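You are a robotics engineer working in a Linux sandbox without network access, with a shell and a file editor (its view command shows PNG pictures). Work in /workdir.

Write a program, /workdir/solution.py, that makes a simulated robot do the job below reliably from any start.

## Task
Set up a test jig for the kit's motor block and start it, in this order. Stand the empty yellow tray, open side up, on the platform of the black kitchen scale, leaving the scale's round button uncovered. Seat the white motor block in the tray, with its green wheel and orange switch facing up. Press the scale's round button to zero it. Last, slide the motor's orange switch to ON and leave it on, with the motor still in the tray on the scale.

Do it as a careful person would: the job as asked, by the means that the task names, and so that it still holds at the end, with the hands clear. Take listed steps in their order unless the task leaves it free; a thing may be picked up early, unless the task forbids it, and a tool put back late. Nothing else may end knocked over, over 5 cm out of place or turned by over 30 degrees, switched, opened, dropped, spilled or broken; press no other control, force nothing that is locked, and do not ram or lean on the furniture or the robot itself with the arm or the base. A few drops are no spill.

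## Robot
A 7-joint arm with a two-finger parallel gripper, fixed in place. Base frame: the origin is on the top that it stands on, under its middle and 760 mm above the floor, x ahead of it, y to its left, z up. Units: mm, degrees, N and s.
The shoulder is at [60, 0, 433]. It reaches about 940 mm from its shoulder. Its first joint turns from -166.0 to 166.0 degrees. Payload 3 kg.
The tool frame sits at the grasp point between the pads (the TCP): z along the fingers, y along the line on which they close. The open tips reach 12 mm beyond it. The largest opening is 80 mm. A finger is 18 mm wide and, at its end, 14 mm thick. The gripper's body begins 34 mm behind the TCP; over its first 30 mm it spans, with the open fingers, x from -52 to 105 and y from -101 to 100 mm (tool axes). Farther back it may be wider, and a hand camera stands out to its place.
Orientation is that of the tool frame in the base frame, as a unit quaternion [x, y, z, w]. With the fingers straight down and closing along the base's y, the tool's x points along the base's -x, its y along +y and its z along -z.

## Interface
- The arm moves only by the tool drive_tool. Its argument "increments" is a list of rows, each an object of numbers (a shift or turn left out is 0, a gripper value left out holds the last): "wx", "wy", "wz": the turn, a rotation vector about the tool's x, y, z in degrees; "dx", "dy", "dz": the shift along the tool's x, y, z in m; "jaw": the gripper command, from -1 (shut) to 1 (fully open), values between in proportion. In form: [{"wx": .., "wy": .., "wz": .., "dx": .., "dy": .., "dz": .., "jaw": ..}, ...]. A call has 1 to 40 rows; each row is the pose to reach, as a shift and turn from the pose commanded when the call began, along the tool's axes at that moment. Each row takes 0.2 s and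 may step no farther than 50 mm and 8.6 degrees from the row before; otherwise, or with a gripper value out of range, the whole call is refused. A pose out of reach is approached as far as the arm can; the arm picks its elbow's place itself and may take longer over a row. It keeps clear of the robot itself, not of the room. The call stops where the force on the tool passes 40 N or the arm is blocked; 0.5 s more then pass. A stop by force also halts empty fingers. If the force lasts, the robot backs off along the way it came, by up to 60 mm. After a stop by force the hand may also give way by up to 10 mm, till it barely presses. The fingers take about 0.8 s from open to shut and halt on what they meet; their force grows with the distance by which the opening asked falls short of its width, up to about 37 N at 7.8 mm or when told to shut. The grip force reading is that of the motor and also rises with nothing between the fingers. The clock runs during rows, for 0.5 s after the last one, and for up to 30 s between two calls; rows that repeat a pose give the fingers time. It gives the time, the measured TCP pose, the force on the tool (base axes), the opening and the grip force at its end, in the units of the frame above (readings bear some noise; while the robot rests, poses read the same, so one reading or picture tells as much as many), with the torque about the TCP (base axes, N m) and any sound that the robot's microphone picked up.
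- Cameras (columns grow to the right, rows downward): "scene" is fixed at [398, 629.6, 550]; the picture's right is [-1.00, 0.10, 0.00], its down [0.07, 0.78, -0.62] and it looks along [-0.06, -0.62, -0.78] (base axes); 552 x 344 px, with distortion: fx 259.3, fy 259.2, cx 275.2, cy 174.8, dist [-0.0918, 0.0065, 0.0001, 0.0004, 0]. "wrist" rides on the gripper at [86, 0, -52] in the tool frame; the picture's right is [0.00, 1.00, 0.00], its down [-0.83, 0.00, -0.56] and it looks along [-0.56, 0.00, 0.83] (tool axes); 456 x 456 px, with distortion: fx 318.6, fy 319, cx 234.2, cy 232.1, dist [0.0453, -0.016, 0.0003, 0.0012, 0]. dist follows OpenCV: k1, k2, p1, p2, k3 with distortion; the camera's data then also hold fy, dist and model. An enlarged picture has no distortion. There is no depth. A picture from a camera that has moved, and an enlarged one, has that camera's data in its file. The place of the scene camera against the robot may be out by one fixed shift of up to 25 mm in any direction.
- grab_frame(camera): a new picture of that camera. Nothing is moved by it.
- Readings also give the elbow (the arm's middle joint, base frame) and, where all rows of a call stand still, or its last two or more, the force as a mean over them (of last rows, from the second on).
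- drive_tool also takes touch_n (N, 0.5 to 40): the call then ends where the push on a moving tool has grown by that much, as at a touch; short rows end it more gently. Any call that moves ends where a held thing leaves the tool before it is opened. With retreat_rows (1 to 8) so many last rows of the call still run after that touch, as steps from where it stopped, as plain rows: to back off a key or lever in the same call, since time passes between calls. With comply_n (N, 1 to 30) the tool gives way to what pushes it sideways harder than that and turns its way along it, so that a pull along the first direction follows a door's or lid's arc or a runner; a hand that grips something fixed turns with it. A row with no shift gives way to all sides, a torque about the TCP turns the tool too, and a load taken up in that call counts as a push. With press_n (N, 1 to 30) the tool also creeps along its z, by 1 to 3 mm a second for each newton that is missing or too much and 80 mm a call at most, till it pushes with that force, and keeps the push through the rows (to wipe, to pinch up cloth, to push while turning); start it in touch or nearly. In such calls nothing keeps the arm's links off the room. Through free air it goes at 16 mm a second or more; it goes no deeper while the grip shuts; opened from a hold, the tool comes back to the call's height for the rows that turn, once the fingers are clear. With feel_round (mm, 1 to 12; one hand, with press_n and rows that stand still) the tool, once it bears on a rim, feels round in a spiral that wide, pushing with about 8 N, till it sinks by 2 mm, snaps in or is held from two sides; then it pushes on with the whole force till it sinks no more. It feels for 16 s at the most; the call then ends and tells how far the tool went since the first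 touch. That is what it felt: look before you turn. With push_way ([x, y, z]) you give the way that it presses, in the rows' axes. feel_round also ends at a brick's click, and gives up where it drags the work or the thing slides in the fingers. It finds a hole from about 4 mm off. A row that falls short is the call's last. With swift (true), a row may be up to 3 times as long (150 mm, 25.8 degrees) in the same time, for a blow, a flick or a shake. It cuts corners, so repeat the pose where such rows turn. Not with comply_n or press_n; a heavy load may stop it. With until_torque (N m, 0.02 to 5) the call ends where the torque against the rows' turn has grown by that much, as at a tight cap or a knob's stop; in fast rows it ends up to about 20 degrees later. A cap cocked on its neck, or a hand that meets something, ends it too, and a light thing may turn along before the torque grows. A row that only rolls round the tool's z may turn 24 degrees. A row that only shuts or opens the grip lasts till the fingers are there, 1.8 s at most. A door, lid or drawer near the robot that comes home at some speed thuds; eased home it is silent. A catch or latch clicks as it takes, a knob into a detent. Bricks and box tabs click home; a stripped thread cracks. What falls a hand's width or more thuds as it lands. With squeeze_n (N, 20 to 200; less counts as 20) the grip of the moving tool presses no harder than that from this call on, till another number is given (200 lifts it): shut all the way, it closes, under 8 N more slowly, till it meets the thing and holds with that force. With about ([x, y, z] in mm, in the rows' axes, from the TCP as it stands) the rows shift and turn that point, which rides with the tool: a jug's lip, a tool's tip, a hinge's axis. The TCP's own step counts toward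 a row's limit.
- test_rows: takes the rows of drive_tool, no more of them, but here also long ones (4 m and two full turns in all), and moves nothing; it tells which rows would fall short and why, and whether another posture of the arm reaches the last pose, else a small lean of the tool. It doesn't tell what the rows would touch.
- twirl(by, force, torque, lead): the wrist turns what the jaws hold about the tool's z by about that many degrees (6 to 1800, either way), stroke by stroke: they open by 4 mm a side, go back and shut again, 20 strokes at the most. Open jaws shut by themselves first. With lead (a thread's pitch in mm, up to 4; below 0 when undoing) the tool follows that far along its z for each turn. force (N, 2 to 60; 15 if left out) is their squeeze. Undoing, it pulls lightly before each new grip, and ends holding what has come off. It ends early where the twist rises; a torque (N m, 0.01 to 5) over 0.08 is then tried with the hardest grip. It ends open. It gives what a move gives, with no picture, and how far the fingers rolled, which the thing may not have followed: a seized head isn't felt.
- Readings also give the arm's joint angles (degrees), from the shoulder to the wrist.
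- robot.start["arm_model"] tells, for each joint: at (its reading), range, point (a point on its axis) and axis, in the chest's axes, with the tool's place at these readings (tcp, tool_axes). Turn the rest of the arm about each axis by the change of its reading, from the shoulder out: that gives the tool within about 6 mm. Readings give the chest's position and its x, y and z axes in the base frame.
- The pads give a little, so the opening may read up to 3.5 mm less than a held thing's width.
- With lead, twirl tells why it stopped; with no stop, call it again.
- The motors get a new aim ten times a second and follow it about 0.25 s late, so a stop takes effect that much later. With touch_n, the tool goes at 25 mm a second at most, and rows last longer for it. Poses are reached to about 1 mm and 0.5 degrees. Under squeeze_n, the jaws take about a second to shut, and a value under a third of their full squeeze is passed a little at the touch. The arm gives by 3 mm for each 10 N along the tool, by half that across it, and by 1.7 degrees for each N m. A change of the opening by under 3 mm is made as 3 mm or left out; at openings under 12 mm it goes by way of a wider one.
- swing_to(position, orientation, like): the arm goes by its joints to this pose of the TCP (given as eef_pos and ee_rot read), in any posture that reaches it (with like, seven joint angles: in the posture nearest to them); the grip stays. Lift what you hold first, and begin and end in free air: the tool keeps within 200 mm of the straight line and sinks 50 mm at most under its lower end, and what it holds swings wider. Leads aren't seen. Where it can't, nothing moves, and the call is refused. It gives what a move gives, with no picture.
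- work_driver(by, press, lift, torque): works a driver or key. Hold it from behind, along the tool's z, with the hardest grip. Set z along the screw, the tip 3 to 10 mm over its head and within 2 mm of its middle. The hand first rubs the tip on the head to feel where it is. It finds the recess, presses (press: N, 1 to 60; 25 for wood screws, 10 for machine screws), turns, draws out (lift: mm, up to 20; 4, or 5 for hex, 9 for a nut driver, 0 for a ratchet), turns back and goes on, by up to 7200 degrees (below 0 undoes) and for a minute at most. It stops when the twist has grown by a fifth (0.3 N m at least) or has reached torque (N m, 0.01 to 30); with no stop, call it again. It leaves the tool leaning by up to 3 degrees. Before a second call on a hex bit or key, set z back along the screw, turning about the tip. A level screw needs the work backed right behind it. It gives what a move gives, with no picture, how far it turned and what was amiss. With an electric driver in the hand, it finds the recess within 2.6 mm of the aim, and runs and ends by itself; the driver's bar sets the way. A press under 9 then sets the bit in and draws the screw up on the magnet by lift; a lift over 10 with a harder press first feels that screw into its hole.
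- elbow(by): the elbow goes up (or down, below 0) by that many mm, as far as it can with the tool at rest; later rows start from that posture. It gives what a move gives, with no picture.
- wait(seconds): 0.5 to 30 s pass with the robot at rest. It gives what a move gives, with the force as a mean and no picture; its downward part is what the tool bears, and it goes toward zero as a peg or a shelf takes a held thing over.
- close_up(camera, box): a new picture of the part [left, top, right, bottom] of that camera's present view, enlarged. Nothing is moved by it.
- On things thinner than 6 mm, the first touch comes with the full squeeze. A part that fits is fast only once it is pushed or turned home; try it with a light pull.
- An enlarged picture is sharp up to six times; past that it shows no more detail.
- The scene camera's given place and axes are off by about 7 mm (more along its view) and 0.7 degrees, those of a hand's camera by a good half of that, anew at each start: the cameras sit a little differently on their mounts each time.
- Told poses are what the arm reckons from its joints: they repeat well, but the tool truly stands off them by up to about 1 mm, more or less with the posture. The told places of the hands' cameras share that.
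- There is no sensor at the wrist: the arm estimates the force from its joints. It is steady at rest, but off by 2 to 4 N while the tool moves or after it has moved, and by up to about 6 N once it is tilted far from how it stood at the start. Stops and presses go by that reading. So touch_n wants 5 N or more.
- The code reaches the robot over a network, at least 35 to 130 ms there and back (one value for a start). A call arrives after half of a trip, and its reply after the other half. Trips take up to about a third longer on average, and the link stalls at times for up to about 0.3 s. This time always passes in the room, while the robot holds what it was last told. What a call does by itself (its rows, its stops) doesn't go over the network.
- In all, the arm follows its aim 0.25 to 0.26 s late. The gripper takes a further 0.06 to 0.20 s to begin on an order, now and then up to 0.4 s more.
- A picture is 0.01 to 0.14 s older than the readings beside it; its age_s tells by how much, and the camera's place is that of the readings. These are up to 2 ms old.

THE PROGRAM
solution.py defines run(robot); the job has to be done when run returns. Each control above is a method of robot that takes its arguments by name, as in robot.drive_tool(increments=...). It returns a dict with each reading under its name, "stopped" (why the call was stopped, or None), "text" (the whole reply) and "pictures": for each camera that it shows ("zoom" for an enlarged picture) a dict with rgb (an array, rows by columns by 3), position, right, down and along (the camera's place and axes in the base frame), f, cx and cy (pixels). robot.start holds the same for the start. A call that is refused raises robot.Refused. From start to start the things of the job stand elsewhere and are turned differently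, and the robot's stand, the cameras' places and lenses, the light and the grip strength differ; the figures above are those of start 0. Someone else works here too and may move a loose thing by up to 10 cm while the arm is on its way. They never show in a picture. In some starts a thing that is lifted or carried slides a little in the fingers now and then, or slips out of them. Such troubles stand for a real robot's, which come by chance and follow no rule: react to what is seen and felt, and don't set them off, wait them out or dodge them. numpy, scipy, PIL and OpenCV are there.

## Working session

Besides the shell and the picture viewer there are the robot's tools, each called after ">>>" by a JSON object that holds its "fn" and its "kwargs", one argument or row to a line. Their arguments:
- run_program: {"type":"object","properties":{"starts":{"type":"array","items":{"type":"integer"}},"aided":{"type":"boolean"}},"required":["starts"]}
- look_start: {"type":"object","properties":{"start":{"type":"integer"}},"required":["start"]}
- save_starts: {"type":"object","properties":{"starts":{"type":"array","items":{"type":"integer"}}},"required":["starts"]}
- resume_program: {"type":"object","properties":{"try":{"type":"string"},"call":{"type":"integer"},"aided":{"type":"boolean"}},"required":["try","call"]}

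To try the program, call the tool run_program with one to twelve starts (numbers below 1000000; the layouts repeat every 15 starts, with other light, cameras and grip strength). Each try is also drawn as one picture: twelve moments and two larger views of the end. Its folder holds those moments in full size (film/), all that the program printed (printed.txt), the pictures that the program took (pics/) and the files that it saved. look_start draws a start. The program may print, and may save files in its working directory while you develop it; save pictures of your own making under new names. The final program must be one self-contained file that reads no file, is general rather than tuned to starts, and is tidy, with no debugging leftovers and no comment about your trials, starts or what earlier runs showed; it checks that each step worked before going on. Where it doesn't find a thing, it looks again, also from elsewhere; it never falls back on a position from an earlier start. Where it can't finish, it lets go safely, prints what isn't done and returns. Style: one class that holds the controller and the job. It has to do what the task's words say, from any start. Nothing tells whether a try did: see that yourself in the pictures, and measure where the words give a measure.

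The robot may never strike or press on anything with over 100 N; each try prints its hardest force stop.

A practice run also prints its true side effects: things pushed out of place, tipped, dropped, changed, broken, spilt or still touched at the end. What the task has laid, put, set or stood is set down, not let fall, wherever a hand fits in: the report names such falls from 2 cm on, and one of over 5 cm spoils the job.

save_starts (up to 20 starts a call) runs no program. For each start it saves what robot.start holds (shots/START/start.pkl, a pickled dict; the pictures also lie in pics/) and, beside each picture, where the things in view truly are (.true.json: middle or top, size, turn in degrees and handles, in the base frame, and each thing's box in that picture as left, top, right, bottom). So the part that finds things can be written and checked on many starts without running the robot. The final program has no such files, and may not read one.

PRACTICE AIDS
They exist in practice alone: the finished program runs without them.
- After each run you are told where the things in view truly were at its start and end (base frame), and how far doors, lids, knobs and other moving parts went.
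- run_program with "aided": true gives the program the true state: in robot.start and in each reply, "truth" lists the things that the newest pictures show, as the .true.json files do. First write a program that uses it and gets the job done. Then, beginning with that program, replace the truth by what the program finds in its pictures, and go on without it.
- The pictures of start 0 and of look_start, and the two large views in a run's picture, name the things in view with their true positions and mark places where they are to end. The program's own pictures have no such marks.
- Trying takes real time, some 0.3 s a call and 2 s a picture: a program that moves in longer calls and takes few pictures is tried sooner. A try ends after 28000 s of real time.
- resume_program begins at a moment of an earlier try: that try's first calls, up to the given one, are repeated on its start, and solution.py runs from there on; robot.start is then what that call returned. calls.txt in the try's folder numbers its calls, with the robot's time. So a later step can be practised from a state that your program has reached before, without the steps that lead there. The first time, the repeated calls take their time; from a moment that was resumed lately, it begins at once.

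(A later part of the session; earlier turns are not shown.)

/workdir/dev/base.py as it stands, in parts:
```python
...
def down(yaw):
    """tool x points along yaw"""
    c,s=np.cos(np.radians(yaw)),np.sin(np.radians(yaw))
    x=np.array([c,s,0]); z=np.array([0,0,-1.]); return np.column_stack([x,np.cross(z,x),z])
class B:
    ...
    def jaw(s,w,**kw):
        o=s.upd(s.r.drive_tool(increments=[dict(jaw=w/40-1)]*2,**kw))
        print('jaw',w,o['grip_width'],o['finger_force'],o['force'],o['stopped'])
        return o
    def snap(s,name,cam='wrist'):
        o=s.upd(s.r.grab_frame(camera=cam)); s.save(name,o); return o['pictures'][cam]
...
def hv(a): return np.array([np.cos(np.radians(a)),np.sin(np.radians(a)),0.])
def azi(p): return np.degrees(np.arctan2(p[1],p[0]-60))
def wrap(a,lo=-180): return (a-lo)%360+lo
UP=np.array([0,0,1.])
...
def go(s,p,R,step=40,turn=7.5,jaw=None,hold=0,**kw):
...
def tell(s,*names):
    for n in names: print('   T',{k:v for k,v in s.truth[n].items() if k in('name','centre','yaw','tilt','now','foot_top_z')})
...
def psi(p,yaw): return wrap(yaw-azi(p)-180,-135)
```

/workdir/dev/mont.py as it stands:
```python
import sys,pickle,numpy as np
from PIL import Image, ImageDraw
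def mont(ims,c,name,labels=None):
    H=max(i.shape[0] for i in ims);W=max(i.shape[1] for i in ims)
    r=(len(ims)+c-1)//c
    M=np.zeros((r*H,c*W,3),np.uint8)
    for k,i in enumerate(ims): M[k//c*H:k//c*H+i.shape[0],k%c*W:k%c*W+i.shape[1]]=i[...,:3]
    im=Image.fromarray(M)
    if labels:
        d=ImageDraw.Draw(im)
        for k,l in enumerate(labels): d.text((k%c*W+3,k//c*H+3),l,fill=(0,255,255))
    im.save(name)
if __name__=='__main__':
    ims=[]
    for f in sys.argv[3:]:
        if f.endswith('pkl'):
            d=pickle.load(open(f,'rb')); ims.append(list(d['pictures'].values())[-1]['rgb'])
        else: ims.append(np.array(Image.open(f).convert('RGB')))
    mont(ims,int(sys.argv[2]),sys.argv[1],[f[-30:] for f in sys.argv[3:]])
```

```bash
cd /workdir; cat >> dev/base.py <<'EOF'
def wrist_span(p,z,sh=np.array([60,0,433.])):
    d=np.asarray(p,float)-sh; h=d@z
    return np.hypot(np.linalg.norm(d-h*z)-88,h-207)
def far_grip(c,yaw,limit=710):
    az=azi(c); al=wrap(2*(yaw-az))/2; sg=1 if al>=0 else -1
    best=None
    for de in range(0,41,5):
      for ph in (0,4,8,12,16):
        for th in range(0,43,3):
          for s in (0,10,20,27):
            if de>abs(al): continue
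            head=az+al-sg*de
            R=down(head)
            R=Rot.from_rotvec(hv(head)*(-sg*ph),degrees=True).as_matrix()@Rot.from_rotvec(-hv(head+90)*th,degrees=True).as_matrix()@R
            p=np.array([c[0],c[1],25.])-hv(az+al)*s
            if de>10 and s>20: continue
            if wrist_span(p,R[:,2])<=limit:
                cost=(th/30)**2+(de/15)**2+(ph/7)**2+(s/20)**2
                if best is None or cost<best[0]: best=(cost,th,de,ph,s,p,R)
    return best
EOF
cat > /tmp/t.py <<'EOF'
exec(open('/workdir/dev/base.py').read())
import json
for s in range(15):
    th={}
    for c in ['scene','wrist']:
        for t in json.load(open(f'/workdir/shots/{s}/pics/000_{c}.true.json'))['things']:
            th[t['name']+('_top' if 'top' in t else '')]=t
    m=th['kit motor']
    for lim in (705,713):
        b=far_grip(m['centre'],m['yaw'],lim)
        print(s,lim,round(wrap(2*(m['yaw']-azi(m['centre'])))/2),b and (np.round(b[:5],1),b[6][:,2].round(2)),end=' | ')
    print()
EOF
python3 /tmp/t.py
```

```text
0 705 77 (array([ 6.3, 42. , 25. ,  8. , 10. ]), array([ 0.02,  0.68, -0.74])) | 0 713 77 (array([ 4.3, 30. , 20. ,  8. , 10. ]), array([ 0.01,  0.51, -0.86])) | 
1 705 9 (array([0., 0., 0., 0., 0.]), array([ 0.,  0., -1.])) | 1 713 9 (array([0., 0., 0., 0., 0.]), array([ 0.,  0., -1.])) | 
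2 705 -48 (array([ 1., 24.,  5.,  0., 10.]), array([ 0.41, -0.  , -0.91])) | 2 713 -48 (array([ 0.7, 18. ,  5. ,  0. , 10. ]), array([ 0.31, -0.  , -0.95])) | 
3 705 -64 (array([ 4.8, 39. , 20. ,  4. , 20. ]), array([ 0.62,  0.13, -0.78])) | 3 713 -64 (array([ 3.3, 39. , 15. ,  4. , 10. ]), array([ 0.63,  0.08, -0.78])) | 
4 705 -25 (array([ 1.9, 39. ,  0. ,  0. , 10. ]), array([ 0.57, -0.26, -0.78])) | 4 713 -25 (array([ 1.2, 30. ,  0. ,  0. , 10. ]), array([ 0.46, -0.2 , -0.87])) | 
5 705 -43 (array([ 0.4, 18. ,  0. ,  0. ,  0. ]), array([ 0.31,  0.01, -0.95])) | 5 713 -43 (array([ 0.2, 12. ,  0. ,  0. ,  0. ]), array([ 0.21,  0.  , -0.98])) | 
6 705 88 (array([0., 0., 0., 0., 0.]), array([ 0.,  0., -1.])) | 6 713 88 (array([0., 0., 0., 0., 0.]), array([ 0.,  0., -1.])) | 
7 705 15 (array([0., 3., 0., 0., 0.]), array([ 0.02,  0.05, -1.  ])) | 7 713 15 (array([0., 0., 0., 0., 0.]), array([ 0.,  0., -1.])) | 
8 705 -18 (array([0., 0., 0., 0., 0.]), array([ 0.,  0., -1.])) | 8 713 -18 (array([0., 0., 0., 0., 0.]), array([ 0.,  0., -1.])) | 
9 705 53 (array([0., 6., 0., 0., 0.]), array([-0.01,  0.1 , -0.99])) | 9 713 53 (array([0., 3., 0., 0., 0.]), array([-0.  ,  0.05, -1.  ])) | 
10 705 19 (array([ 0.2, 15. ,  0. ,  0. ,  0. ]), array([ 0.24,  0.1 , -0.97])) | 10 713 19 (array([ 0.2, 12. ,  0. ,  0. ,  0. ]), array([ 0.19,  0.08, -0.98])) | 
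11 705 14 (array([ 0.5, 21. ,  0. ,  0. ,  0. ]), array([ 0.15,  0.32, -0.93])) | 11 713 14 (array([ 0.2, 15. ,  0. ,  0. ,  0. ]), array([ 0.11,  0.23, -0.97])) | 
12 705 -36 (array([0., 3., 0., 0., 0.]), array([ 0.05,  0.02, -1.  ])) | 12 713 -36 (array([0., 0., 0., 0., 0.]), array([ 0.,  0., -1.])) | 
13 705 -82 (array([0.3, 0. , 0. , 4. , 0. ]), array([ 0.04,  0.05, -1.  ])) | 13 713 -82 (array([0., 0., 0., 0., 0.]), array([ 0.,  0., -1.])) | 
14 705 13 (array([ 1.7, 36. ,  0. ,  0. , 10. ]), array([ 0.3 ,  0.5 , -0.81])) | 14 713 13 (array([ 1.1, 27. ,  0. ,  0. , 10. ]), array([ 0.23,  0.39, -0.89])) | 
```

```bash
cd /workdir; cat > dev/ex3.py <<'EOF'
def run(robot):
    b=B(robot); T=b.truth
    sc=T['kitchen scale pan_top']; goal=np.array(sc['top']); sy=sc['yaw']
    tr=T['spares tray']; c=np.array(tr['centre']); c[2]=0
    a=azi(c); b.go(c-hv(a)*80+UP*230,down(a+180)); b.snap('t00'); b.tell('spares tray','kit motor')
    tr=T['spares tray']; c=np.array(tr['centre']); c[2]=0
    opts=[]
    for side in (1,-1):
        for flip in (0,180):
            for end in (0,180):
                g=c+side*57*hv(tr['yaw']+90); g2=goal+side*57*hv(sy+end+90)
                y1=tr['yaw']+flip; y2=sy+end+flip
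                opts.append((max(abs(psi(g,y1)-30),abs(psi(g2,y2)-30)),side,g,g2,y1,y2))
    _,side,g,g2,y1,y2=min(opts,key=lambda o:o[0])
    b.go(g+UP*90,down(y1),jaw=40)
    b.snap('t0'); b.tell('spares tray')
    b.go(g+UP*22,down(y1),step=15,touch_n=8)
    b.jaw(0)
    b.go(g+UP*55,down(y1),step=10)
    b.snap('t2'); b.tell('spares tray')
    b.go(g2+UP*37,down(y2),step=25,turn=6)
    b.snap('t3'); b.tell('spares tray')
    b.go(g2+UP*19,down(y2),step=3,touch_n=6)
    b.jaw(30)
    b.go(g2+UP*130,down(y2),step=20)
    b.snap('t5'); b.tell('spares tray')
    mo=T['kit motor']; c=np.array(mo['centre']); a=azi(c)
    b.go(c-hv(a)*130+UP*130,down(a+180),jaw=80); b.snap('m00'); b.tell('kit motor')
    mo=T['kit motor']; c=np.array(mo['centre']); a=azi(c)
    best=far_grip(c,mo['yaw'],712); print(best[:5])
    p,R=best[5:]
    z=R[:,2]
    b.go(p-z*110+UP*30,R,jaw=80); b.snap('f0')
    b.go(p-z*45,R,step=20); b.snap('f1'); b.tell('kit motor')
    b.go(p,R,step=6,touch_n=8,hold=2); b.snap('f2'); b.snap('f2s','scene'); b.tell('kit motor')
    b.jaw(0); b.snap('f3'); b.tell('kit motor')
    b.go(p+UP*15-hv(a)*10,R,step=5); b.snap('f4'); b.tell('kit motor')
    q=p-hv(a)*100
    b.go(q+UP*15,R,step=15); b.snap('f5'); b.tell('kit motor')
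    b.go(q-UP*4,R,step=3,touch_n=6); b.snap('f6'); b.tell('kit motor')
    b.jaw(80); b.snap('f7'); b.tell('kit motor')
    b.go(q-z*80,R,step=15); b.snap('f8'); b.tell('kit motor')
EOF
cat dev/base.py dev/ex3.py > solution.py
```

```text
(no output)
```

>>> {"fn": "run_program", "kwargs": {
  "starts": [0,3,4,14],
  "aided": true
}}

```text
start 0: the program ran to its end; ended at 43 s after 35 calls; force stops 0; side effects: none; picture: runs/005_start0/film.png
truly, at the start (base frame, mm): spares tray middle [463.0, 409.0, 14.0], turned 56.0 degrees; kitchen scale pan top [310.0, 256.0, 18.0], turned -135.0 degrees; kit motor middle [638.0, 587.0, 16.0], turned -58.0 degrees; spares tray top [463.0, 409.0, 4.0], turned 56.0 degrees; kitchen scale tare button middle [197.0, 291.0, 19.0], slid to -0.0 (shut 0.0, open 2.0); motor switch middle [623.0, 611.0, 36.0], slid to 0.0 (shut 0.0, open 12.0); kitchen scale middle [297.0, 269.0, 9.0], turned -135.0 degrees
truly, at the end (base frame, mm): spares tray middle [310.0, 257.0, 32.0], turned 45.0 degrees; kitchen scale pan top [310.0, 256.0, 18.0], turned -135.0 degrees; kit motor middle [558.0, 523.0, 16.0], turned -80.0 degrees; spares tray top [310.0, 257.0, 22.0], turned 45.0 degrees; kitchen scale tare button middle [197.0, 291.0, 19.0], slid to -0.0 (shut 0.0, open 2.0); motor switch middle [554.0, 551.0, 36.0], slid to 0.0 (shut 0.0, open 12.0); motor rotor middle [562.0, 503.0, 42.0], turned to 0.0 degrees (shut 0.0, open 360.0); narrow panel middle [700.0, 431.0, 4.0], turned -123.0 degrees; five-hole beam middle [885.0, 390.0, 8.0], turned -13.0 degrees; kitchen scale middle [297.0, 269.0, 9.0], turned -135.0 degrees; pencil middle [905.0, 566.0, 4.0], turned -55.0 degrees; beam tray middle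 [933.0, 368.0, 14.0], turned -51.0 degrees; nine-hole beam middle [946.0, 394.0, 8.0], turned -37.0 degrees; seven-hole beam middle [929.0, 323.0, 8.0], turned -60.0 degrees; pin tray middle [838.0, 179.0, 14.0], turned -91.0 degrees; wing section front left panel middle [383.0, 90.0, 4.0], turned -160.0 degrees
truly, parts that move: kitchen scale tare button slides from 0 (shut) to 2 (open) mm: -0 at the start, -0 to -0 on the way, -0 at the end; motor switch slides from 0 (shut) to 12 (open) mm: 0 at the start, 0 to 0 on the way, 0 at the end; motor rotor turns from 0 (shut) to 360 (open) degrees: 0 at the start, 0 to 0 on the way, 0 at the end
-2.2, 60.0, 53.5, 33.0, 75.4] None []
   T {'name': 'kit motor', 'centre': [638.0, 587.0, 16.0], 'yaw': -58.0, 'tilt': 0, 'foot_top_z': [0.0, 32.0]}
go [643.3 578.5  25. ] -> [643.8, 578.9, 25.7] ang 0.2 F [1.7, -0.6, 2.3] M [-0.14, 0.06, 0.29] w 80.0 0.1 q [44.0, 88.2, -4.1, 39.6, 49.2, 37.4, 84.1] None []
   T {'name': 'kit motor', 'centre': [638.0, 587.0, 16.0], 'yaw': -58.0, 'tilt': 0, 'foot_top_z': [0.0, 32.0]}
jaw 0 49.4 36.1 [2.3, -0.7, 3.2] None
   T {'name': 'kit motor', 'centre': [641.0, 599.0, 17.0], 'yaw': -79.0, 'tilt': 2, 'foot_top_z': [0.0, 34.0]}
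go [636.3 571.4  40. ] -> [635.5, 571.0, 38.3] ang 0.1 F [1.4, -0.9, -0.8] M [0.12, 0.12, -0.04] w 49.4 36.3 q [44.1, 80.2, -2.4, 52.3, 51.8, 33.4, 79.0] None []
   T {'name': 'kit motor', 'centre': [632.0, 591.0, 27.0], 'yaw': -79.0, 'tilt': 2, 'foot_top_z': [9.0, 44.0]}
go [573.1 507.3  40. ] -> [573.1, 507.6, 38.7] ang 0.1 F [2.4, 1.0, -0.1] M [-0.13, 0.17, 0.23] w 49.4 35.8 q [39.8, 63.2, 5.6, 84.0, 65.3, 21.6, 57.5] None []
   T {'name': 'kit motor', 'centre': [570.0, 527.0, 27.0], 'yaw': -79.0, 'tilt': 2, 'foot_top_z': [10.0, 45.0]}
go [573.1 507.3  21. ] -> [573.7, 507.0, 28.6] ang 0.2 F [1.4, -0.1, 1.2] M [-0.11, 0.11, 0.2] w 49.4 36.3 q [39.2, 64.8, 6.3, 82.8, 65.7, 21.3, 56.4] stopped in row 6: the force on the tool changed by as much as was asked; the commanded pose now lies on the row's line, as far along as the tool got []
t: 39.0
eef_pos: [573.7, 507.0, 28.6]
ee_rot: [0.587, 0.755, 0.232, -0.179]
force: [1.4, -0.1, 1.2]
moment: [-0.11, 0.11, 0.2]
grip_width: 49.4
finger_force: 36.3
joint angles: [39.2, 64.8, 6.3, 82.8, 65.7, 21.3, 56.4]
elbow: [303.1, 209.9, 493.9]
joints allow a turn about the tool's z of: [60.0, -340.0]
chest position: [-0.0, -0.1, 433.1]
chest axes: [[1.0, 0.0, 0.0], [0.0, 1.0, 0.0], [0.0, 0.0, 1.0]]
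stopped in row 6: the force on the tool changed by as much as was asked; the commanded pose now lies on the row's line, as far along as the tool got
   T {'name': 'kit motor', 'centre': [570.0, 527.0, 17.0], 'yaw': -79.0, 'tilt': 2, 'foot_top_z': [0.0, 34.0]}
jaw 80 79.8 0.0 [2.5, 0.6, 2.0] None
   T {'name': 'kit motor', 'centre': [559.0, 524.0, 16.0], 'yaw': -80.0, 'tilt': 0, 'foot_top_z': [0.0, 32.0]}
go [573.1 462.7  91.4] -> [571.7, 462.4, 90.4] ang 0.3 F [1.3, -1.0, 1.4] M [0.15, 0.07, 0.05] w 80.0 0.2 q [35.6, 51.9, 6.6, 96.7, 66.5, 22.5, 53.2] None []
   T {'name': 'kit motor', 'centre': [558.0, 523.0, 16.0], 'yaw': -80.0, 'tilt': 0, 'foot_top_z': [0.0, 32.0]}

start 3: the program ran to its end; ended at 44 s after 35 calls; force stops 0; side effects: none; picture: runs/005_start3/film.png
truly, at the start (base frame, mm): spares tray middle [433.0, 412.0, 14.0], turned -72.0 degrees; kitchen scale pan top [310.0, 256.0, 18.0], turned -135.0 degrees; kit motor middle [586.0, 644.0, 16.0], turned -13.0 degrees; spares tray top [433.0, 412.0, 4.0], turned -72.0 degrees; kitchen scale tare button middle [197.0, 291.0, 19.0], slid to -0.0 (shut 0.0, open 2.0); motor switch middle [559.0, 651.0, 36.0], slid to 0.0 (shut 0.0, open 12.0); wing section left edge pin middle [432.0, 27.0, 4.0], turned -70.0 degrees; wing section back left panel middle [403.0, 38.0, 4.0], turned -160.0 degrees; wing section middle panel middle [392.0, 68.0, 4.0], turned -160.0 degrees; short pin middle [398.0, 4.0, 2.0], turned -157.0 degrees; wing section right edge pin middle [387.0, 11.0, 4.0], turned -70.0 degrees; wing section front left panel middle [383.0, 90.0, 4.0], turned -160.0 degrees; large section long pin middle [551.0, -10.0, 4.0], turned 141.0 degrees; large section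 long pin middle [541.0, -23.0, 4.0], turned 141.0 degrees; large section long pin middle [531.0, -35.0, 4.0], turned 141.0 degrees; large section long pin middle [526.0, -41.0, 4.0], turned 141.0 degrees
truly, at the end (base frame, mm): spares tray middle [310.0, 258.0, 32.0], turned -135.0 degrees; kitchen scale pan top [310.0, 256.0, 18.0], turned -135.0 degrees; kit motor middle [635.0, 697.0, 16.0], turned -13.0 degrees; spares tray top [310.0, 258.0, 22.0], turned -135.0 degrees; kitchen scale tare button middle [197.0, 291.0, 19.0], slid to -0.0 (shut 0.0, open 2.0); motor switch middle [607.0, 704.0, 36.0], slid to 0.0 (shut 0.0, open 12.0); motor rotor middle [654.0, 693.0, 42.0], turned to 0.0 degrees (shut 0.0, open 360.0); wide panel middle [639.0, 289.0, 4.0], turned -90.0 degrees; kitchen scale middle [297.0, 269.0, 9.0], turned -135.0 degrees; pencil middle [905.0, 566.0, 4.0], turned -55.0 degrees
truly, parts that move: kitchen scale tare button slides from 0 (shut) to 2 (open) mm: -0 at the start, -0 to -0 on the way, -0 at the end; motor switch slides from 0 (shut) to 12 (open) mm: 0 at the start, 0 to 0 on the way, 0 at the end; motor rotor turns from 0 (shut) to 360 (open) degrees: -0 at the start, -0 to -0 on the way, 0 at the end
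ares tray', 'centre': [310.0, 258.0, 32.0], 'yaw': -135.0, 'tilt': 0, 'foot_top_z': [18.0, 46.0]}
go [503.8 543.3 146. ] -> [503.4, 544.2, 146.8] ang 0.2 F [1.7, -0.1, 1.9] M [0.0, 0.24, -0.22] w 79.9 0.0 q [40.4, 49.8, 12.4, 87.9, -13.5, 43.9, 7.7] None []
   T {'name': 'kit motor', 'centre': [586.0, 644.0, 16.0], 'yaw': -13.0, 'tilt': 0, 'foot_top_z': [0.0, 32.0]}
(3.536530612244898, 42, 15, 4, 10)
go [502.9 638.  136.5] -> [503.3, 638.3, 137.2] ang 0.5 F [1.3, -2.7, -0.1] M [0.16, 0.36, 0.12] w 79.9 0.0 q [57.7, 58.1, 0.9, 78.4, -69.8, 34.8, -65.9] None []
go [546.2 642.9  58.4] -> [546.1, 641.8, 57.7] ang 0.4 F [-0.1, -2.0, 1.5] M [0.26, 0.11, 0.04] w 79.9 0.2 q [54.8, 74.9, 1.2, 59.6, -67.3, 33.7, -71.1] None []
   T {'name': 'kit motor', 'centre': [622.0, 695.0, 16.0], 'yaw': -15.0, 'tilt': 0, 'foot_top_z': [0.0, 32.0]}
go [576.3 646.2  25. ] -> [575.9, 647.0, 25.2] ang 0.5 F [1.7, -3.0, -0.4] M [0.23, 0.36, -0.03] w 79.9 0.1 q [53.0, 90.1, 3.8, 37.5, -62.1, 37.6, -81.7] None []
   T {'name': 'kit motor', 'centre': [635.0, 697.0, 16.0], 'yaw': -13.0, 'tilt': 0, 'foot_top_z': [0.0, 32.0]}
jaw 0 0.0 17.0 [1.7, -3.0, -0.3] None
   T {'name': 'kit motor', 'centre': [635.0, 697.0, 16.0], 'yaw': -13.0, 'tilt': 0, 'foot_top_z': [0.0, 32.0]}
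go [569.9 638.5  40. ] -> [569.8, 637.3, 39.8] ang 0.2 F [0.9, -1.5, -0.3] M [0.14, 0.2, -0.03] w 0.0 16.7 q [53.3, 81.0, 1.2, 51.5, -66.0, 33.7, -74.8] None []
   T {'name': 'kit motor', 'centre': [635.0, 697.0, 16.0], 'yaw': -13.0, 'tilt': 0, 'foot_top_z': [0.0, 32.0]}
go [513.  568.8  40. ] -> [512.9, 569.6, 40.5] ang 0.4 F [1.3, -0.6, 0.4] M [0.01, 0.16, -0.09] w 0.0 16.6 q [59.2, 64.1, -7.7, 82.4, -79.4, 24.8, -50.7] None []
   T {'name': 'kit motor', 'centre': [635.0, 697.0, 16.0], 'yaw': -13.0, 'tilt': 0, 'foot_top_z': [0.0, 32.0]}
go [513.  568.8  21. ] -> [513.5, 568.7, 20.4] ang 0.2 F [-0.9, -0.9, 1.2] M [0.14, 0.14, 0.09] w 0.0 17.0 q [59.3, 67.2, -7.9, 79.7, -79.4, 25.2, -50.3] None []
   T {'name': 'kit motor', 'centre': [635.0, 697.0, 16.0], 'yaw': -13.0, 'tilt': 0, 'foot_top_z': [0.0, 32.0]}
jaw 80 79.6 0.1 [-0.8, -0.9, 1.2] None
   T {'name': 'kit motor', 'centre': [635.0, 697.0, 16.0], 'yaw': -13.0, 'tilt': 0, 'foot_top_z': [0.0, 32.0]}
go [459.6 562.8  84.3] -> [459.5, 563.3, 84.7] ang 0.3 F [0.9, -3.2, 1.1] M [0.27, 0.24, 0.06] w 79.6 0.1 q [63.7, 53.2, -7.7, 95.4, -80.8, 27.2, -46.9] None []
   T {'name': 'kit motor', 'centre': [635.0, 697.0, 16.0], 'yaw': -13.0, 'tilt': 0, 'foot_top_z': [0.0, 32.0]}

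start 4: the program ran to its end; ended at 47 s after 35 calls; force stops 0; side effects: none; picture: runs/005_start4/film.png
truly, at the start (base frame, mm): spares tray middle [634.0, 10.0, 14.0], turned -78.0 degrees; kitchen scale pan top [450.0, -38.0, 18.0], turned 180.0 degrees; kit motor middle [901.0, 11.0, 16.0], turned 156.0 degrees; spares tray top [634.0, 10.0, 4.0], turned -78.0 degrees; kitchen scale tare button middle [395.0, 66.0, 19.0], slid to -0.0 (shut 0.0, open 2.0); motor switch middle [926.0, -1.0, 36.0], slid to 0.0 (shut 0.0, open 12.0)
truly, at the end (base frame, mm): spares tray middle [451.0, -36.0, 32.0], turned -180.0 degrees; kitchen scale pan top [450.0, -38.0, 18.0], turned 180.0 degrees; kit motor middle [802.0, 9.0, 16.0], turned 156.0 degrees; spares tray top [451.0, -36.0, 22.0], turned -180.0 degrees; kitchen scale tare button middle [395.0, 66.0, 19.0], slid to -0.0 (shut 0.0, open 2.0); motor switch middle [827.0, -3.0, 36.0], slid to 0.0 (shut 0.0, open 12.0); motor rotor middle [784.0, 17.0, 42.0], turned to -0.0 degrees (shut 0.0, open 360.0); narrow panel middle [850.0, -190.0, 4.0], turned -168.0 degrees; wide panel middle [706.0, -249.0, 4.0], turned -135.0 degrees; kitchen scale middle [450.0, -20.0, 9.0], turned 180.0 degrees; fifteen-hole beam middle [654.0, -282.0, 4.0], turned 140.0 degrees; fifteen-hole beam middle [650.0, -290.0, 4.0], turned 140.0 degrees; wide panel middle [663.0, -369.0, 4.0], turned -145.0 degrees; seven-hole beam middle [680.0, -387.0, 4.0], turned -145.0 degrees; pencil middle [1090.0, -240.0, 4.0], turned -100.0 degrees; nine-hole beam middle [681.0, -396.0, 4.0], turned -145.0 degrees
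truly, parts that move: kitchen scale tare button slides from 0 (shut) to 2 (open) mm: -0 at the start, -0 to -0 on the way, -0 at the end; motor switch slides from 0 (shut) to 12 (open) mm: 0 at the start, 0 to 0 on the way, 0 at the end; motor rotor turns from 0 (shut) to 360 (open) degrees: -0 at the start, -0 to -0 on the way, -0 at the end
9, -28.2, 17.7, -126.0] None []
   T {'name': 'kit motor', 'centre': [901.0, 11.0, 16.0], 'yaw': 156.0, 'tilt': 0, 'foot_top_z': [0.0, 32.0]}
go [891.9  15.1  25. ] -> [891.3, 14.3, 24.0] ang 0.2 F [1.6, -0.6, 0.9] M [0.02, 0.18, 0.08] w 79.9 0.1 q [2.7, 88.0, -3.0, 42.9, -25.7, 24.0, -131.5] None []
   T {'name': 'kit motor', 'centre': [901.0, 11.0, 16.0], 'yaw': 156.0, 'tilt': 0, 'foot_top_z': [0.0, 32.0]}
jaw 0 47.8 44.0 [0.8, -0.2, 0.2] None
   T {'name': 'kit motor', 'centre': [901.0, 10.0, 16.0], 'yaw': 156.0, 'tilt': 0, 'foot_top_z': [0.0, 32.0]}
go [881.9  14.9  40. ] -> [882.1, 15.0, 40.5] ang 0.4 F [1.4, -1.1, -2.2] M [0.09, 0.1, -0.04] w 47.8 43.6 q [3.5, 80.7, -4.3, 54.0, -27.4, 20.8, -128.8] None []
   T {'name': 'kit motor', 'centre': [892.0, 10.0, 32.0], 'yaw': 156.0, 'tilt': 1, 'foot_top_z': [16.0, 49.0]}
go [791.9  13.8  40. ] -> [791.9, 13.8, 39.9] ang 0.4 F [3.0, -1.1, -0.6] M [0.03, 0.26, -0.01] w 47.8 43.7 q [11.9, 65.3, -15.5, 87.5, -33.5, 2.8, -114.0] None []
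   T {'name': 'kit motor', 'centre': [802.0, 9.0, 32.0], 'yaw': 156.0, 'tilt': 0, 'foot_top_z': [16.0, 48.0]}
go [791.9  13.8  21. ] -> [792.3, 13.7, 24.1] ang 0.3 F [0.5, -0.8, 0.6] M [-0.01, 0.15, 0.03] w 47.8 44.6 q [12.1, 67.9, -16.1, 85.5, -33.6, 1.7, -113.2] stopped in row 7: the force on the tool changed by as much as was asked; the commanded pose now lies on the row's line, as far along as the tool got []
t: 43.6
eef_pos: [792.3, 13.7, 24.1]
ee_rot: [0.944, -0.201, 0.255, 0.052]
force: [0.5, -0.8, 0.6]
moment: [-0.01, 0.15, 0.03]
grip_width: 47.8
finger_force: 44.6
joint angles: [12.1, 67.9, -16.1, 85.5, -33.6, 1.7, -113.2]
elbow: [380.0, 45.1, 477.9]
joints allow a turn about the tool's z of: [310.0, -120.0]
chest position: [-0.0, 0.0, 433.0]
chest axes: [[1.0, 0.0, 0.0], [0.0, 1.0, 0.0], [0.0, 0.0, 1.0]]
stopped in row 7: the force on the tool changed by as much as was asked; the commanded pose now lies on the row's line, as far along as the tool got
   T {'name': 'kit motor', 'centre': [802.0, 9.0, 16.0], 'yaw': 156.0, 'tilt': 0, 'foot_top_z': [0.0, 33.0]}
jaw 80 79.9 0.1 [0.2, 0.1, -0.1] None
   T {'name': 'kit motor', 'centre': [802.0, 9.0, 16.0], 'yaw': 156.0, 'tilt': 0, 'foot_top_z': [0.0, 32.0]}
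go [755.3  30.   94.3] -> [755.0, 30.1, 94.2] ang 0.1 F [0.8, -1.3, -1.7] M [0.08, 0.01, 0.15] w 79.9 0.0 q [18.1, 53.9, -20.0, 102.1, -36.5, 0.1, -109.9] None []
   T {'name': 'kit motor', 'centre': [802.0, 9.0, 16.0], 'yaw': 156.0, 'tilt': 0, 'foot_top_z': [0.0, 32.0]}

start 14: the program ran to its end; ended at 46 s after 35 calls; force stops 0; side effects: none; picture: runs/005_start14/film.png
truly, at the start (base frame, mm): spares tray middle [505.0, 396.0, 14.0], turned 159.0 degrees; kitchen scale pan top [345.0, 291.0, 18.0], turned -135.0 degrees; kit motor middle [641.0, 610.0, 16.0], turned -121.0 degrees; spares tray top [505.0, 396.0, 4.0], turned 159.0 degrees; wing section left edge pin middle [467.0, 62.0, 4.0], turned -70.0 degrees; wing section back left panel middle [438.0, 73.0, 4.0], turned -160.0 degrees; wing section right edge pin middle [422.0, 46.0, 4.0], turned -70.0 degrees; short pin middle [433.0, 39.0, 2.0], turned -157.0 degrees; wing section middle panel middle [427.0, 103.0, 4.0], turned -160.0 degrees; wing section front left panel middle [419.0, 126.0, 4.0], turned -160.0 degrees; large section long pin middle [561.0, -6.0, 4.0], turned 141.0 degrees; large section long pin middle [556.0, -12.0, 4.0], turned 141.0 degrees; large section long pin middle [566.0, 0.0, 4.0], turned 141.0 degrees; large section short pin middle [538.0, -28.0, 4.0], turned -39.0 degrees; large section front beam middle [551.0, -18.0, 4.0], turned -129.0 degrees; large section long pin middle [577.0, 13.0, 4.0], turned 141.0 degrees
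truly, at the end (base frame, mm): spares tray middle [343.0, 292.0, 32.0], turned 45.0 degrees; kitchen scale pan top [345.0, 291.0, 18.0], turned -135.0 degrees; kit motor middle [571.0, 539.0, 16.0], turned -122.0 degrees; spares tray top [343.0, 292.0, 22.0], turned 45.0 degrees; motor switch middle [586.0, 563.0, 36.0], slid to 0.0 (shut 0.0, open 12.0); motor rotor middle [561.0, 522.0, 42.0], turned to 0.0 degrees (shut 0.0, open 360.0); narrow panel middle [735.0, 467.0, 4.0], turned -123.0 degrees; wide panel middle [675.0, 324.0, 4.0], turned -90.0 degrees; fifteen-hole beam middle [662.0, 263.0, 4.0], turned -175.0 degrees; fifteen-hole beam middle [665.0, 255.0, 4.0], turned -175.0 degrees; kitchen scale middle [332.0, 304.0, 9.0], turned -135.0 degrees; wide panel middle [729.0, 209.0, 4.0], turned -100.0 degrees; nine-hole beam middle [762.0, 202.0, 4.0], turned -100.0 degrees; wing section front left panel middle [419.0, 126.0, 4.0], turned -160.0 degrees; pencil middle [940.0, 601.0, 4.0], turned -55.0 degrees; eleven-hole beam middle [620.0, 93.0, 4.0], turned 161.0 degrees
truly, parts that move: motor switch slides from 0 (shut) to 12 (open) mm: 0 at the start, 0 to 0 on the way, 0 at the end; motor rotor turns from 0 (shut) to 360 (open) degrees: -0 at the start, -0 to -0 on the way, 0 at the end
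T {'name': 'kit motor', 'centre': [641.0, 610.0, 16.0], 'yaw': -121.0, 'tilt': 0, 'foot_top_z': [0.0, 32.0]}
go [635.8 601.4  25. ] -> [635.8, 601.6, 24.9] ang 0.1 F [-0.1, -2.0, -0.8] M [0.12, 0.03, 0.18] w 79.4 0.0 q [29.5, 94.6, 37.3, 39.6, -50.8, 28.6, -173.6] None []
   T {'name': 'kit motor', 'centre': [641.0, 610.0, 16.0], 'yaw': -121.0, 'tilt': 0, 'foot_top_z': [0.0, 32.0]}
jaw 0 49.0 23.2 [-0.1, -2.2, -0.8] None
   T {'name': 'kit motor', 'centre': [640.0, 610.0, 16.0], 'yaw': -122.0, 'tilt': 0, 'foot_top_z': [0.0, 32.0]}
go [629.  594.2  40. ] -> [629.3, 593.6, 40.1] ang 0.1 F [0.0, -2.2, -2.3] M [0.25, -0.16, 0.13] w 49.0 23.2 q [25.7, 87.6, 34.9, 51.8, -53.8, 25.3, -167.6] None []
   T {'name': 'kit motor', 'centre': [633.0, 602.0, 31.0], 'yaw': -122.0, 'tilt': 0, 'foot_top_z': [15.0, 47.0]}
go [566.9 529.   40. ] -> [566.5, 528.7, 38.9] ang 0.4 F [-0.1, -3.4, -3.0] M [0.19, -0.06, 0.18] w 49.0 22.5 q [22.0, 70.1, 22.4, 83.0, -65.7, 8.9, -144.9] None []
   T {'name': 'kit motor', 'centre': [570.0, 538.0, 30.0], 'yaw': -122.0, 'tilt': 0, 'foot_top_z': [14.0, 47.0]}
go [566.9 529.   21. ] -> [567.4, 530.4, 25.0] ang 0.4 F [-0.4, -1.9, -0.6] M [0.09, -0.12, 0.21] w 49.0 22.0 q [23.1, 72.2, 21.3, 80.6, -66.2, 8.3, -144.5] stopped in row 6: the force on the tool changed by as much as was asked; the commanded pose now lies on the row's line, as far along as the tool got []
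t: 42.8
eef_pos: [567.4, 530.4, 25.0]
ee_rot: [0.865, 0.443, 0.21, -0.107]
force: [-0.4, -1.9, -0.6]
moment: [0.09, -0.12, 0.21]
grip_width: 49.0
finger_force: 22.0
joint angles: [23.1, 72.2, 21.3, 80.6, -66.2, 8.3, -144.5]
elbow: [346.0, 155.0, 456.1]
joints allow a turn about the tool's z of: [360.0, -60.0]
chest position: [-0.1, -0.0, 433.1]
chest axes: [[1.0, 0.0, 0.0], [0.0, 1.0, 0.0], [0.0, 0.0, 1.0]]
stopped in row 6: the force on the tool changed by as much as was asked; the commanded pose now lies on the row's line, as far along as the tool got
   T {'name': 'kit motor', 'centre': [571.0, 539.0, 16.0], 'yaw': -122.0, 'tilt': 0, 'foot_top_z': [0.0, 32.0]}
jaw 80 79.8 0.1 [0.0, -1.4, -0.3] None
   T {'name': 'kit motor', 'centre': [571.0, 539.0, 16.0], 'yaw': -122.0, 'tilt': 0, 'foot_top_z': [0.0, 32.0]}
go [545.5 499.6  96.3] -> [545.5, 499.7, 96.0] ang 0.2 F [-0.6, -3.9, -0.7] M [0.29, -0.06, 0.2] w 79.8 0.1 q [20.2, 57.1, 20.7, 97.4, -68.8, 6.1, -138.7] None []
   T {'name': 'kit motor', 'centre': [571.0, 539.0, 16.0], 'yaw': -122.0, 'tilt': 0, 'foot_top_z': [0.0, 32.0]}
```

```bash
cd /workdir/runs; python3 /workdir/dev/mont.py /tmp/a.png 4 005_start3/{m00,f0,f1,f2s}.pkl 005_start0/{f1,f2,f3,f2s}.pkl 005_start4/{f0,f1,f2,f2s}.pkl; grep -E "^go|T \{" 005_start3/printed.txt | cut -c1-150 | head -24
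```

```text
go [379.3 352.7 230. ] -> [379.6, 352.2, 230.2] ang 0.3 F [-0.8, -1.8, 1.2] M [0.2, 0.0, -0.13] w 79.9 0.0 q [25.9, 9.3, 21.1, 142.3, -6.9, 29.0, 4.8]
   T {'name': 'spares tray', 'centre': [433.0, 412.0, 14.0], 'yaw': -72.0, 'tilt': 0, 'foot_top_z': [0.0, 28.0]}
   T {'name': 'kit motor', 'centre': [586.0, 644.0, 16.0], 'yaw': -13.0, 'tilt': 0, 'foot_top_z': [0.0, 32.0]}
go [487.2 429.6  90. ] -> [487.2, 428.7, 90.1] ang 0.2 F [-0.4, -1.6, 1.6] M [0.13, -0.2, -0.01] w 40.1 0.1 q [23.8, 46.2, 20.2, 109.6, -30.3, 29.7, -
   T {'name': 'spares tray', 'centre': [433.0, 412.0, 14.0], 'yaw': -72.0, 'tilt': 0, 'foot_top_z': [0.0, 28.0]}
go [487.2 429.6  22. ] -> [486.5, 429.5, 21.0] ang 0.3 F [-0.9, -1.3, 1.6] M [0.06, 0.02, -0.25] w 40.1 0.1 q [27.0, 55.6, 16.2, 103.9, -32.7, 25.4, -
go [487.2 429.6  55. ] -> [486.8, 430.7, 55.0] ang 0.2 F [0.2, 0.3, 0.2] M [0.36, 0.06, -0.26] w 3.1 23.3 q [25.7, 50.9, 18.0, 106.8, -31.6, 27.4, -41
   T {'name': 'spares tray', 'centre': [431.0, 413.0, 48.0], 'yaw': -72.0, 'tilt': 0, 'foot_top_z': [34.0, 62.0]}
go [350.3 215.7  55. ] -> [351.3, 215.0, 55.1] ang 0.3 F [1.9, 1.1, -0.2] M [-0.13, 0.32, -0.16] w 3.1 22.3 q [36.7, 33.1, -4.4, 153.7, -19.1, -7.2, 6
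   T {'name': 'spares tray', 'centre': [310.0, 256.0, 48.0], 'yaw': -135.0, 'tilt': 0, 'foot_top_z': [33.0, 62.0]}
go [350.3 215.7  37. ] -> [350.7, 216.0, 39.1] ang 0.1 F [1.1, 0.9, 3.9] M [0.18, 0.16, -0.23] w 3.1 23.2 q [37.6, 36.6, -4.8, 152.0, -18.4, -8.8, 7.1
go [350.3 215.7 148. ] -> [349.0, 214.9, 147.7] ang 0.1 F [1.7, 0.8, 2.2] M [0.14, 0.35, -0.33] w 29.9 0.1 q [23.9, 11.8, 8.9, 161.3, -15.2, 7.1, 2.8]
   T {'name': 'spares tray', 'centre': [310.0, 258.0, 32.0], 'yaw': -135.0, 'tilt': 0, 'foot_top_z': [18.0, 46.0]}
go [503.8 543.3 146. ] -> [503.4, 544.2, 146.8] ang 0.2 F [1.7, -0.1, 1.9] M [0.0, 0.24, -0.22] w 79.9 0.0 q [40.4, 49.8, 12.4, 87.9, -13.5, 43.9, 7.7
   T {'name': 'kit motor', 'centre': [586.0, 644.0, 16.0], 'yaw': -13.0, 'tilt': 0, 'foot_top_z': [0.0, 32.0]}
go [502.9 638.  136.5] -> [503.3, 638.3, 137.2] ang 0.5 F [1.3, -2.7, -0.1] M [0.16, 0.36, 0.12] w 79.9 0.0 q [57.7, 58.1, 0.9, 78.4, -69.8, 34.8, -65
go [546.2 642.9  58.4] -> [546.1, 641.8, 57.7] ang 0.4 F [-0.1, -2.0, 1.5] M [0.26, 0.11, 0.04] w 79.9 0.2 q [54.8, 74.9, 1.2, 59.6, -67.3, 33.7, -71.
   T {'name': 'kit motor', 'centre': [622.0, 695.0, 16.0], 'yaw': -15.0, 'tilt': 0, 'foot_top_z': [0.0, 32.0]}
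go [576.3 646.2  25. ] -> [575.9, 647.0, 25.2] ang 0.5 F [1.7, -3.0, -0.4] M [0.23, 0.36, -0.03] w 79.9 0.1 q [53.0, 90.1, 3.8, 37.5, -62.1, 37.6, -81
   T {'name': 'kit motor', 'centre': [635.0, 697.0, 16.0], 'yaw': -13.0, 'tilt': 0, 'foot_top_z': [0.0, 32.0]}
   T {'name': 'kit motor', 'centre': [635.0, 697.0, 16.0], 'yaw': -13.0, 'tilt': 0, 'foot_top_z': [0.0, 32.0]}
go [569.9 638.5  40. ] -> [569.8, 637.3, 39.8] ang 0.2 F [0.9, -1.5, -0.3] M [0.14, 0.2, -0.03] w 0.0 16.7 q [53.3, 81.0, 1.2, 51.5, -66.0, 33.7, -74.
   T {'name': 'kit motor', 'centre': [635.0, 697.0, 16.0], 'yaw': -13.0, 'tilt': 0, 'foot_top_z': [0.0, 32.0]}
go [513.  568.8  40. ] -> [512.9, 569.6, 40.5] ang 0.4 F [1.3, -0.6, 0.4] M [0.01, 0.16, -0.09] w 0.0 16.6 q [59.2, 64.1, -7.7, 82.4, -79.4, 24.8, -50
```

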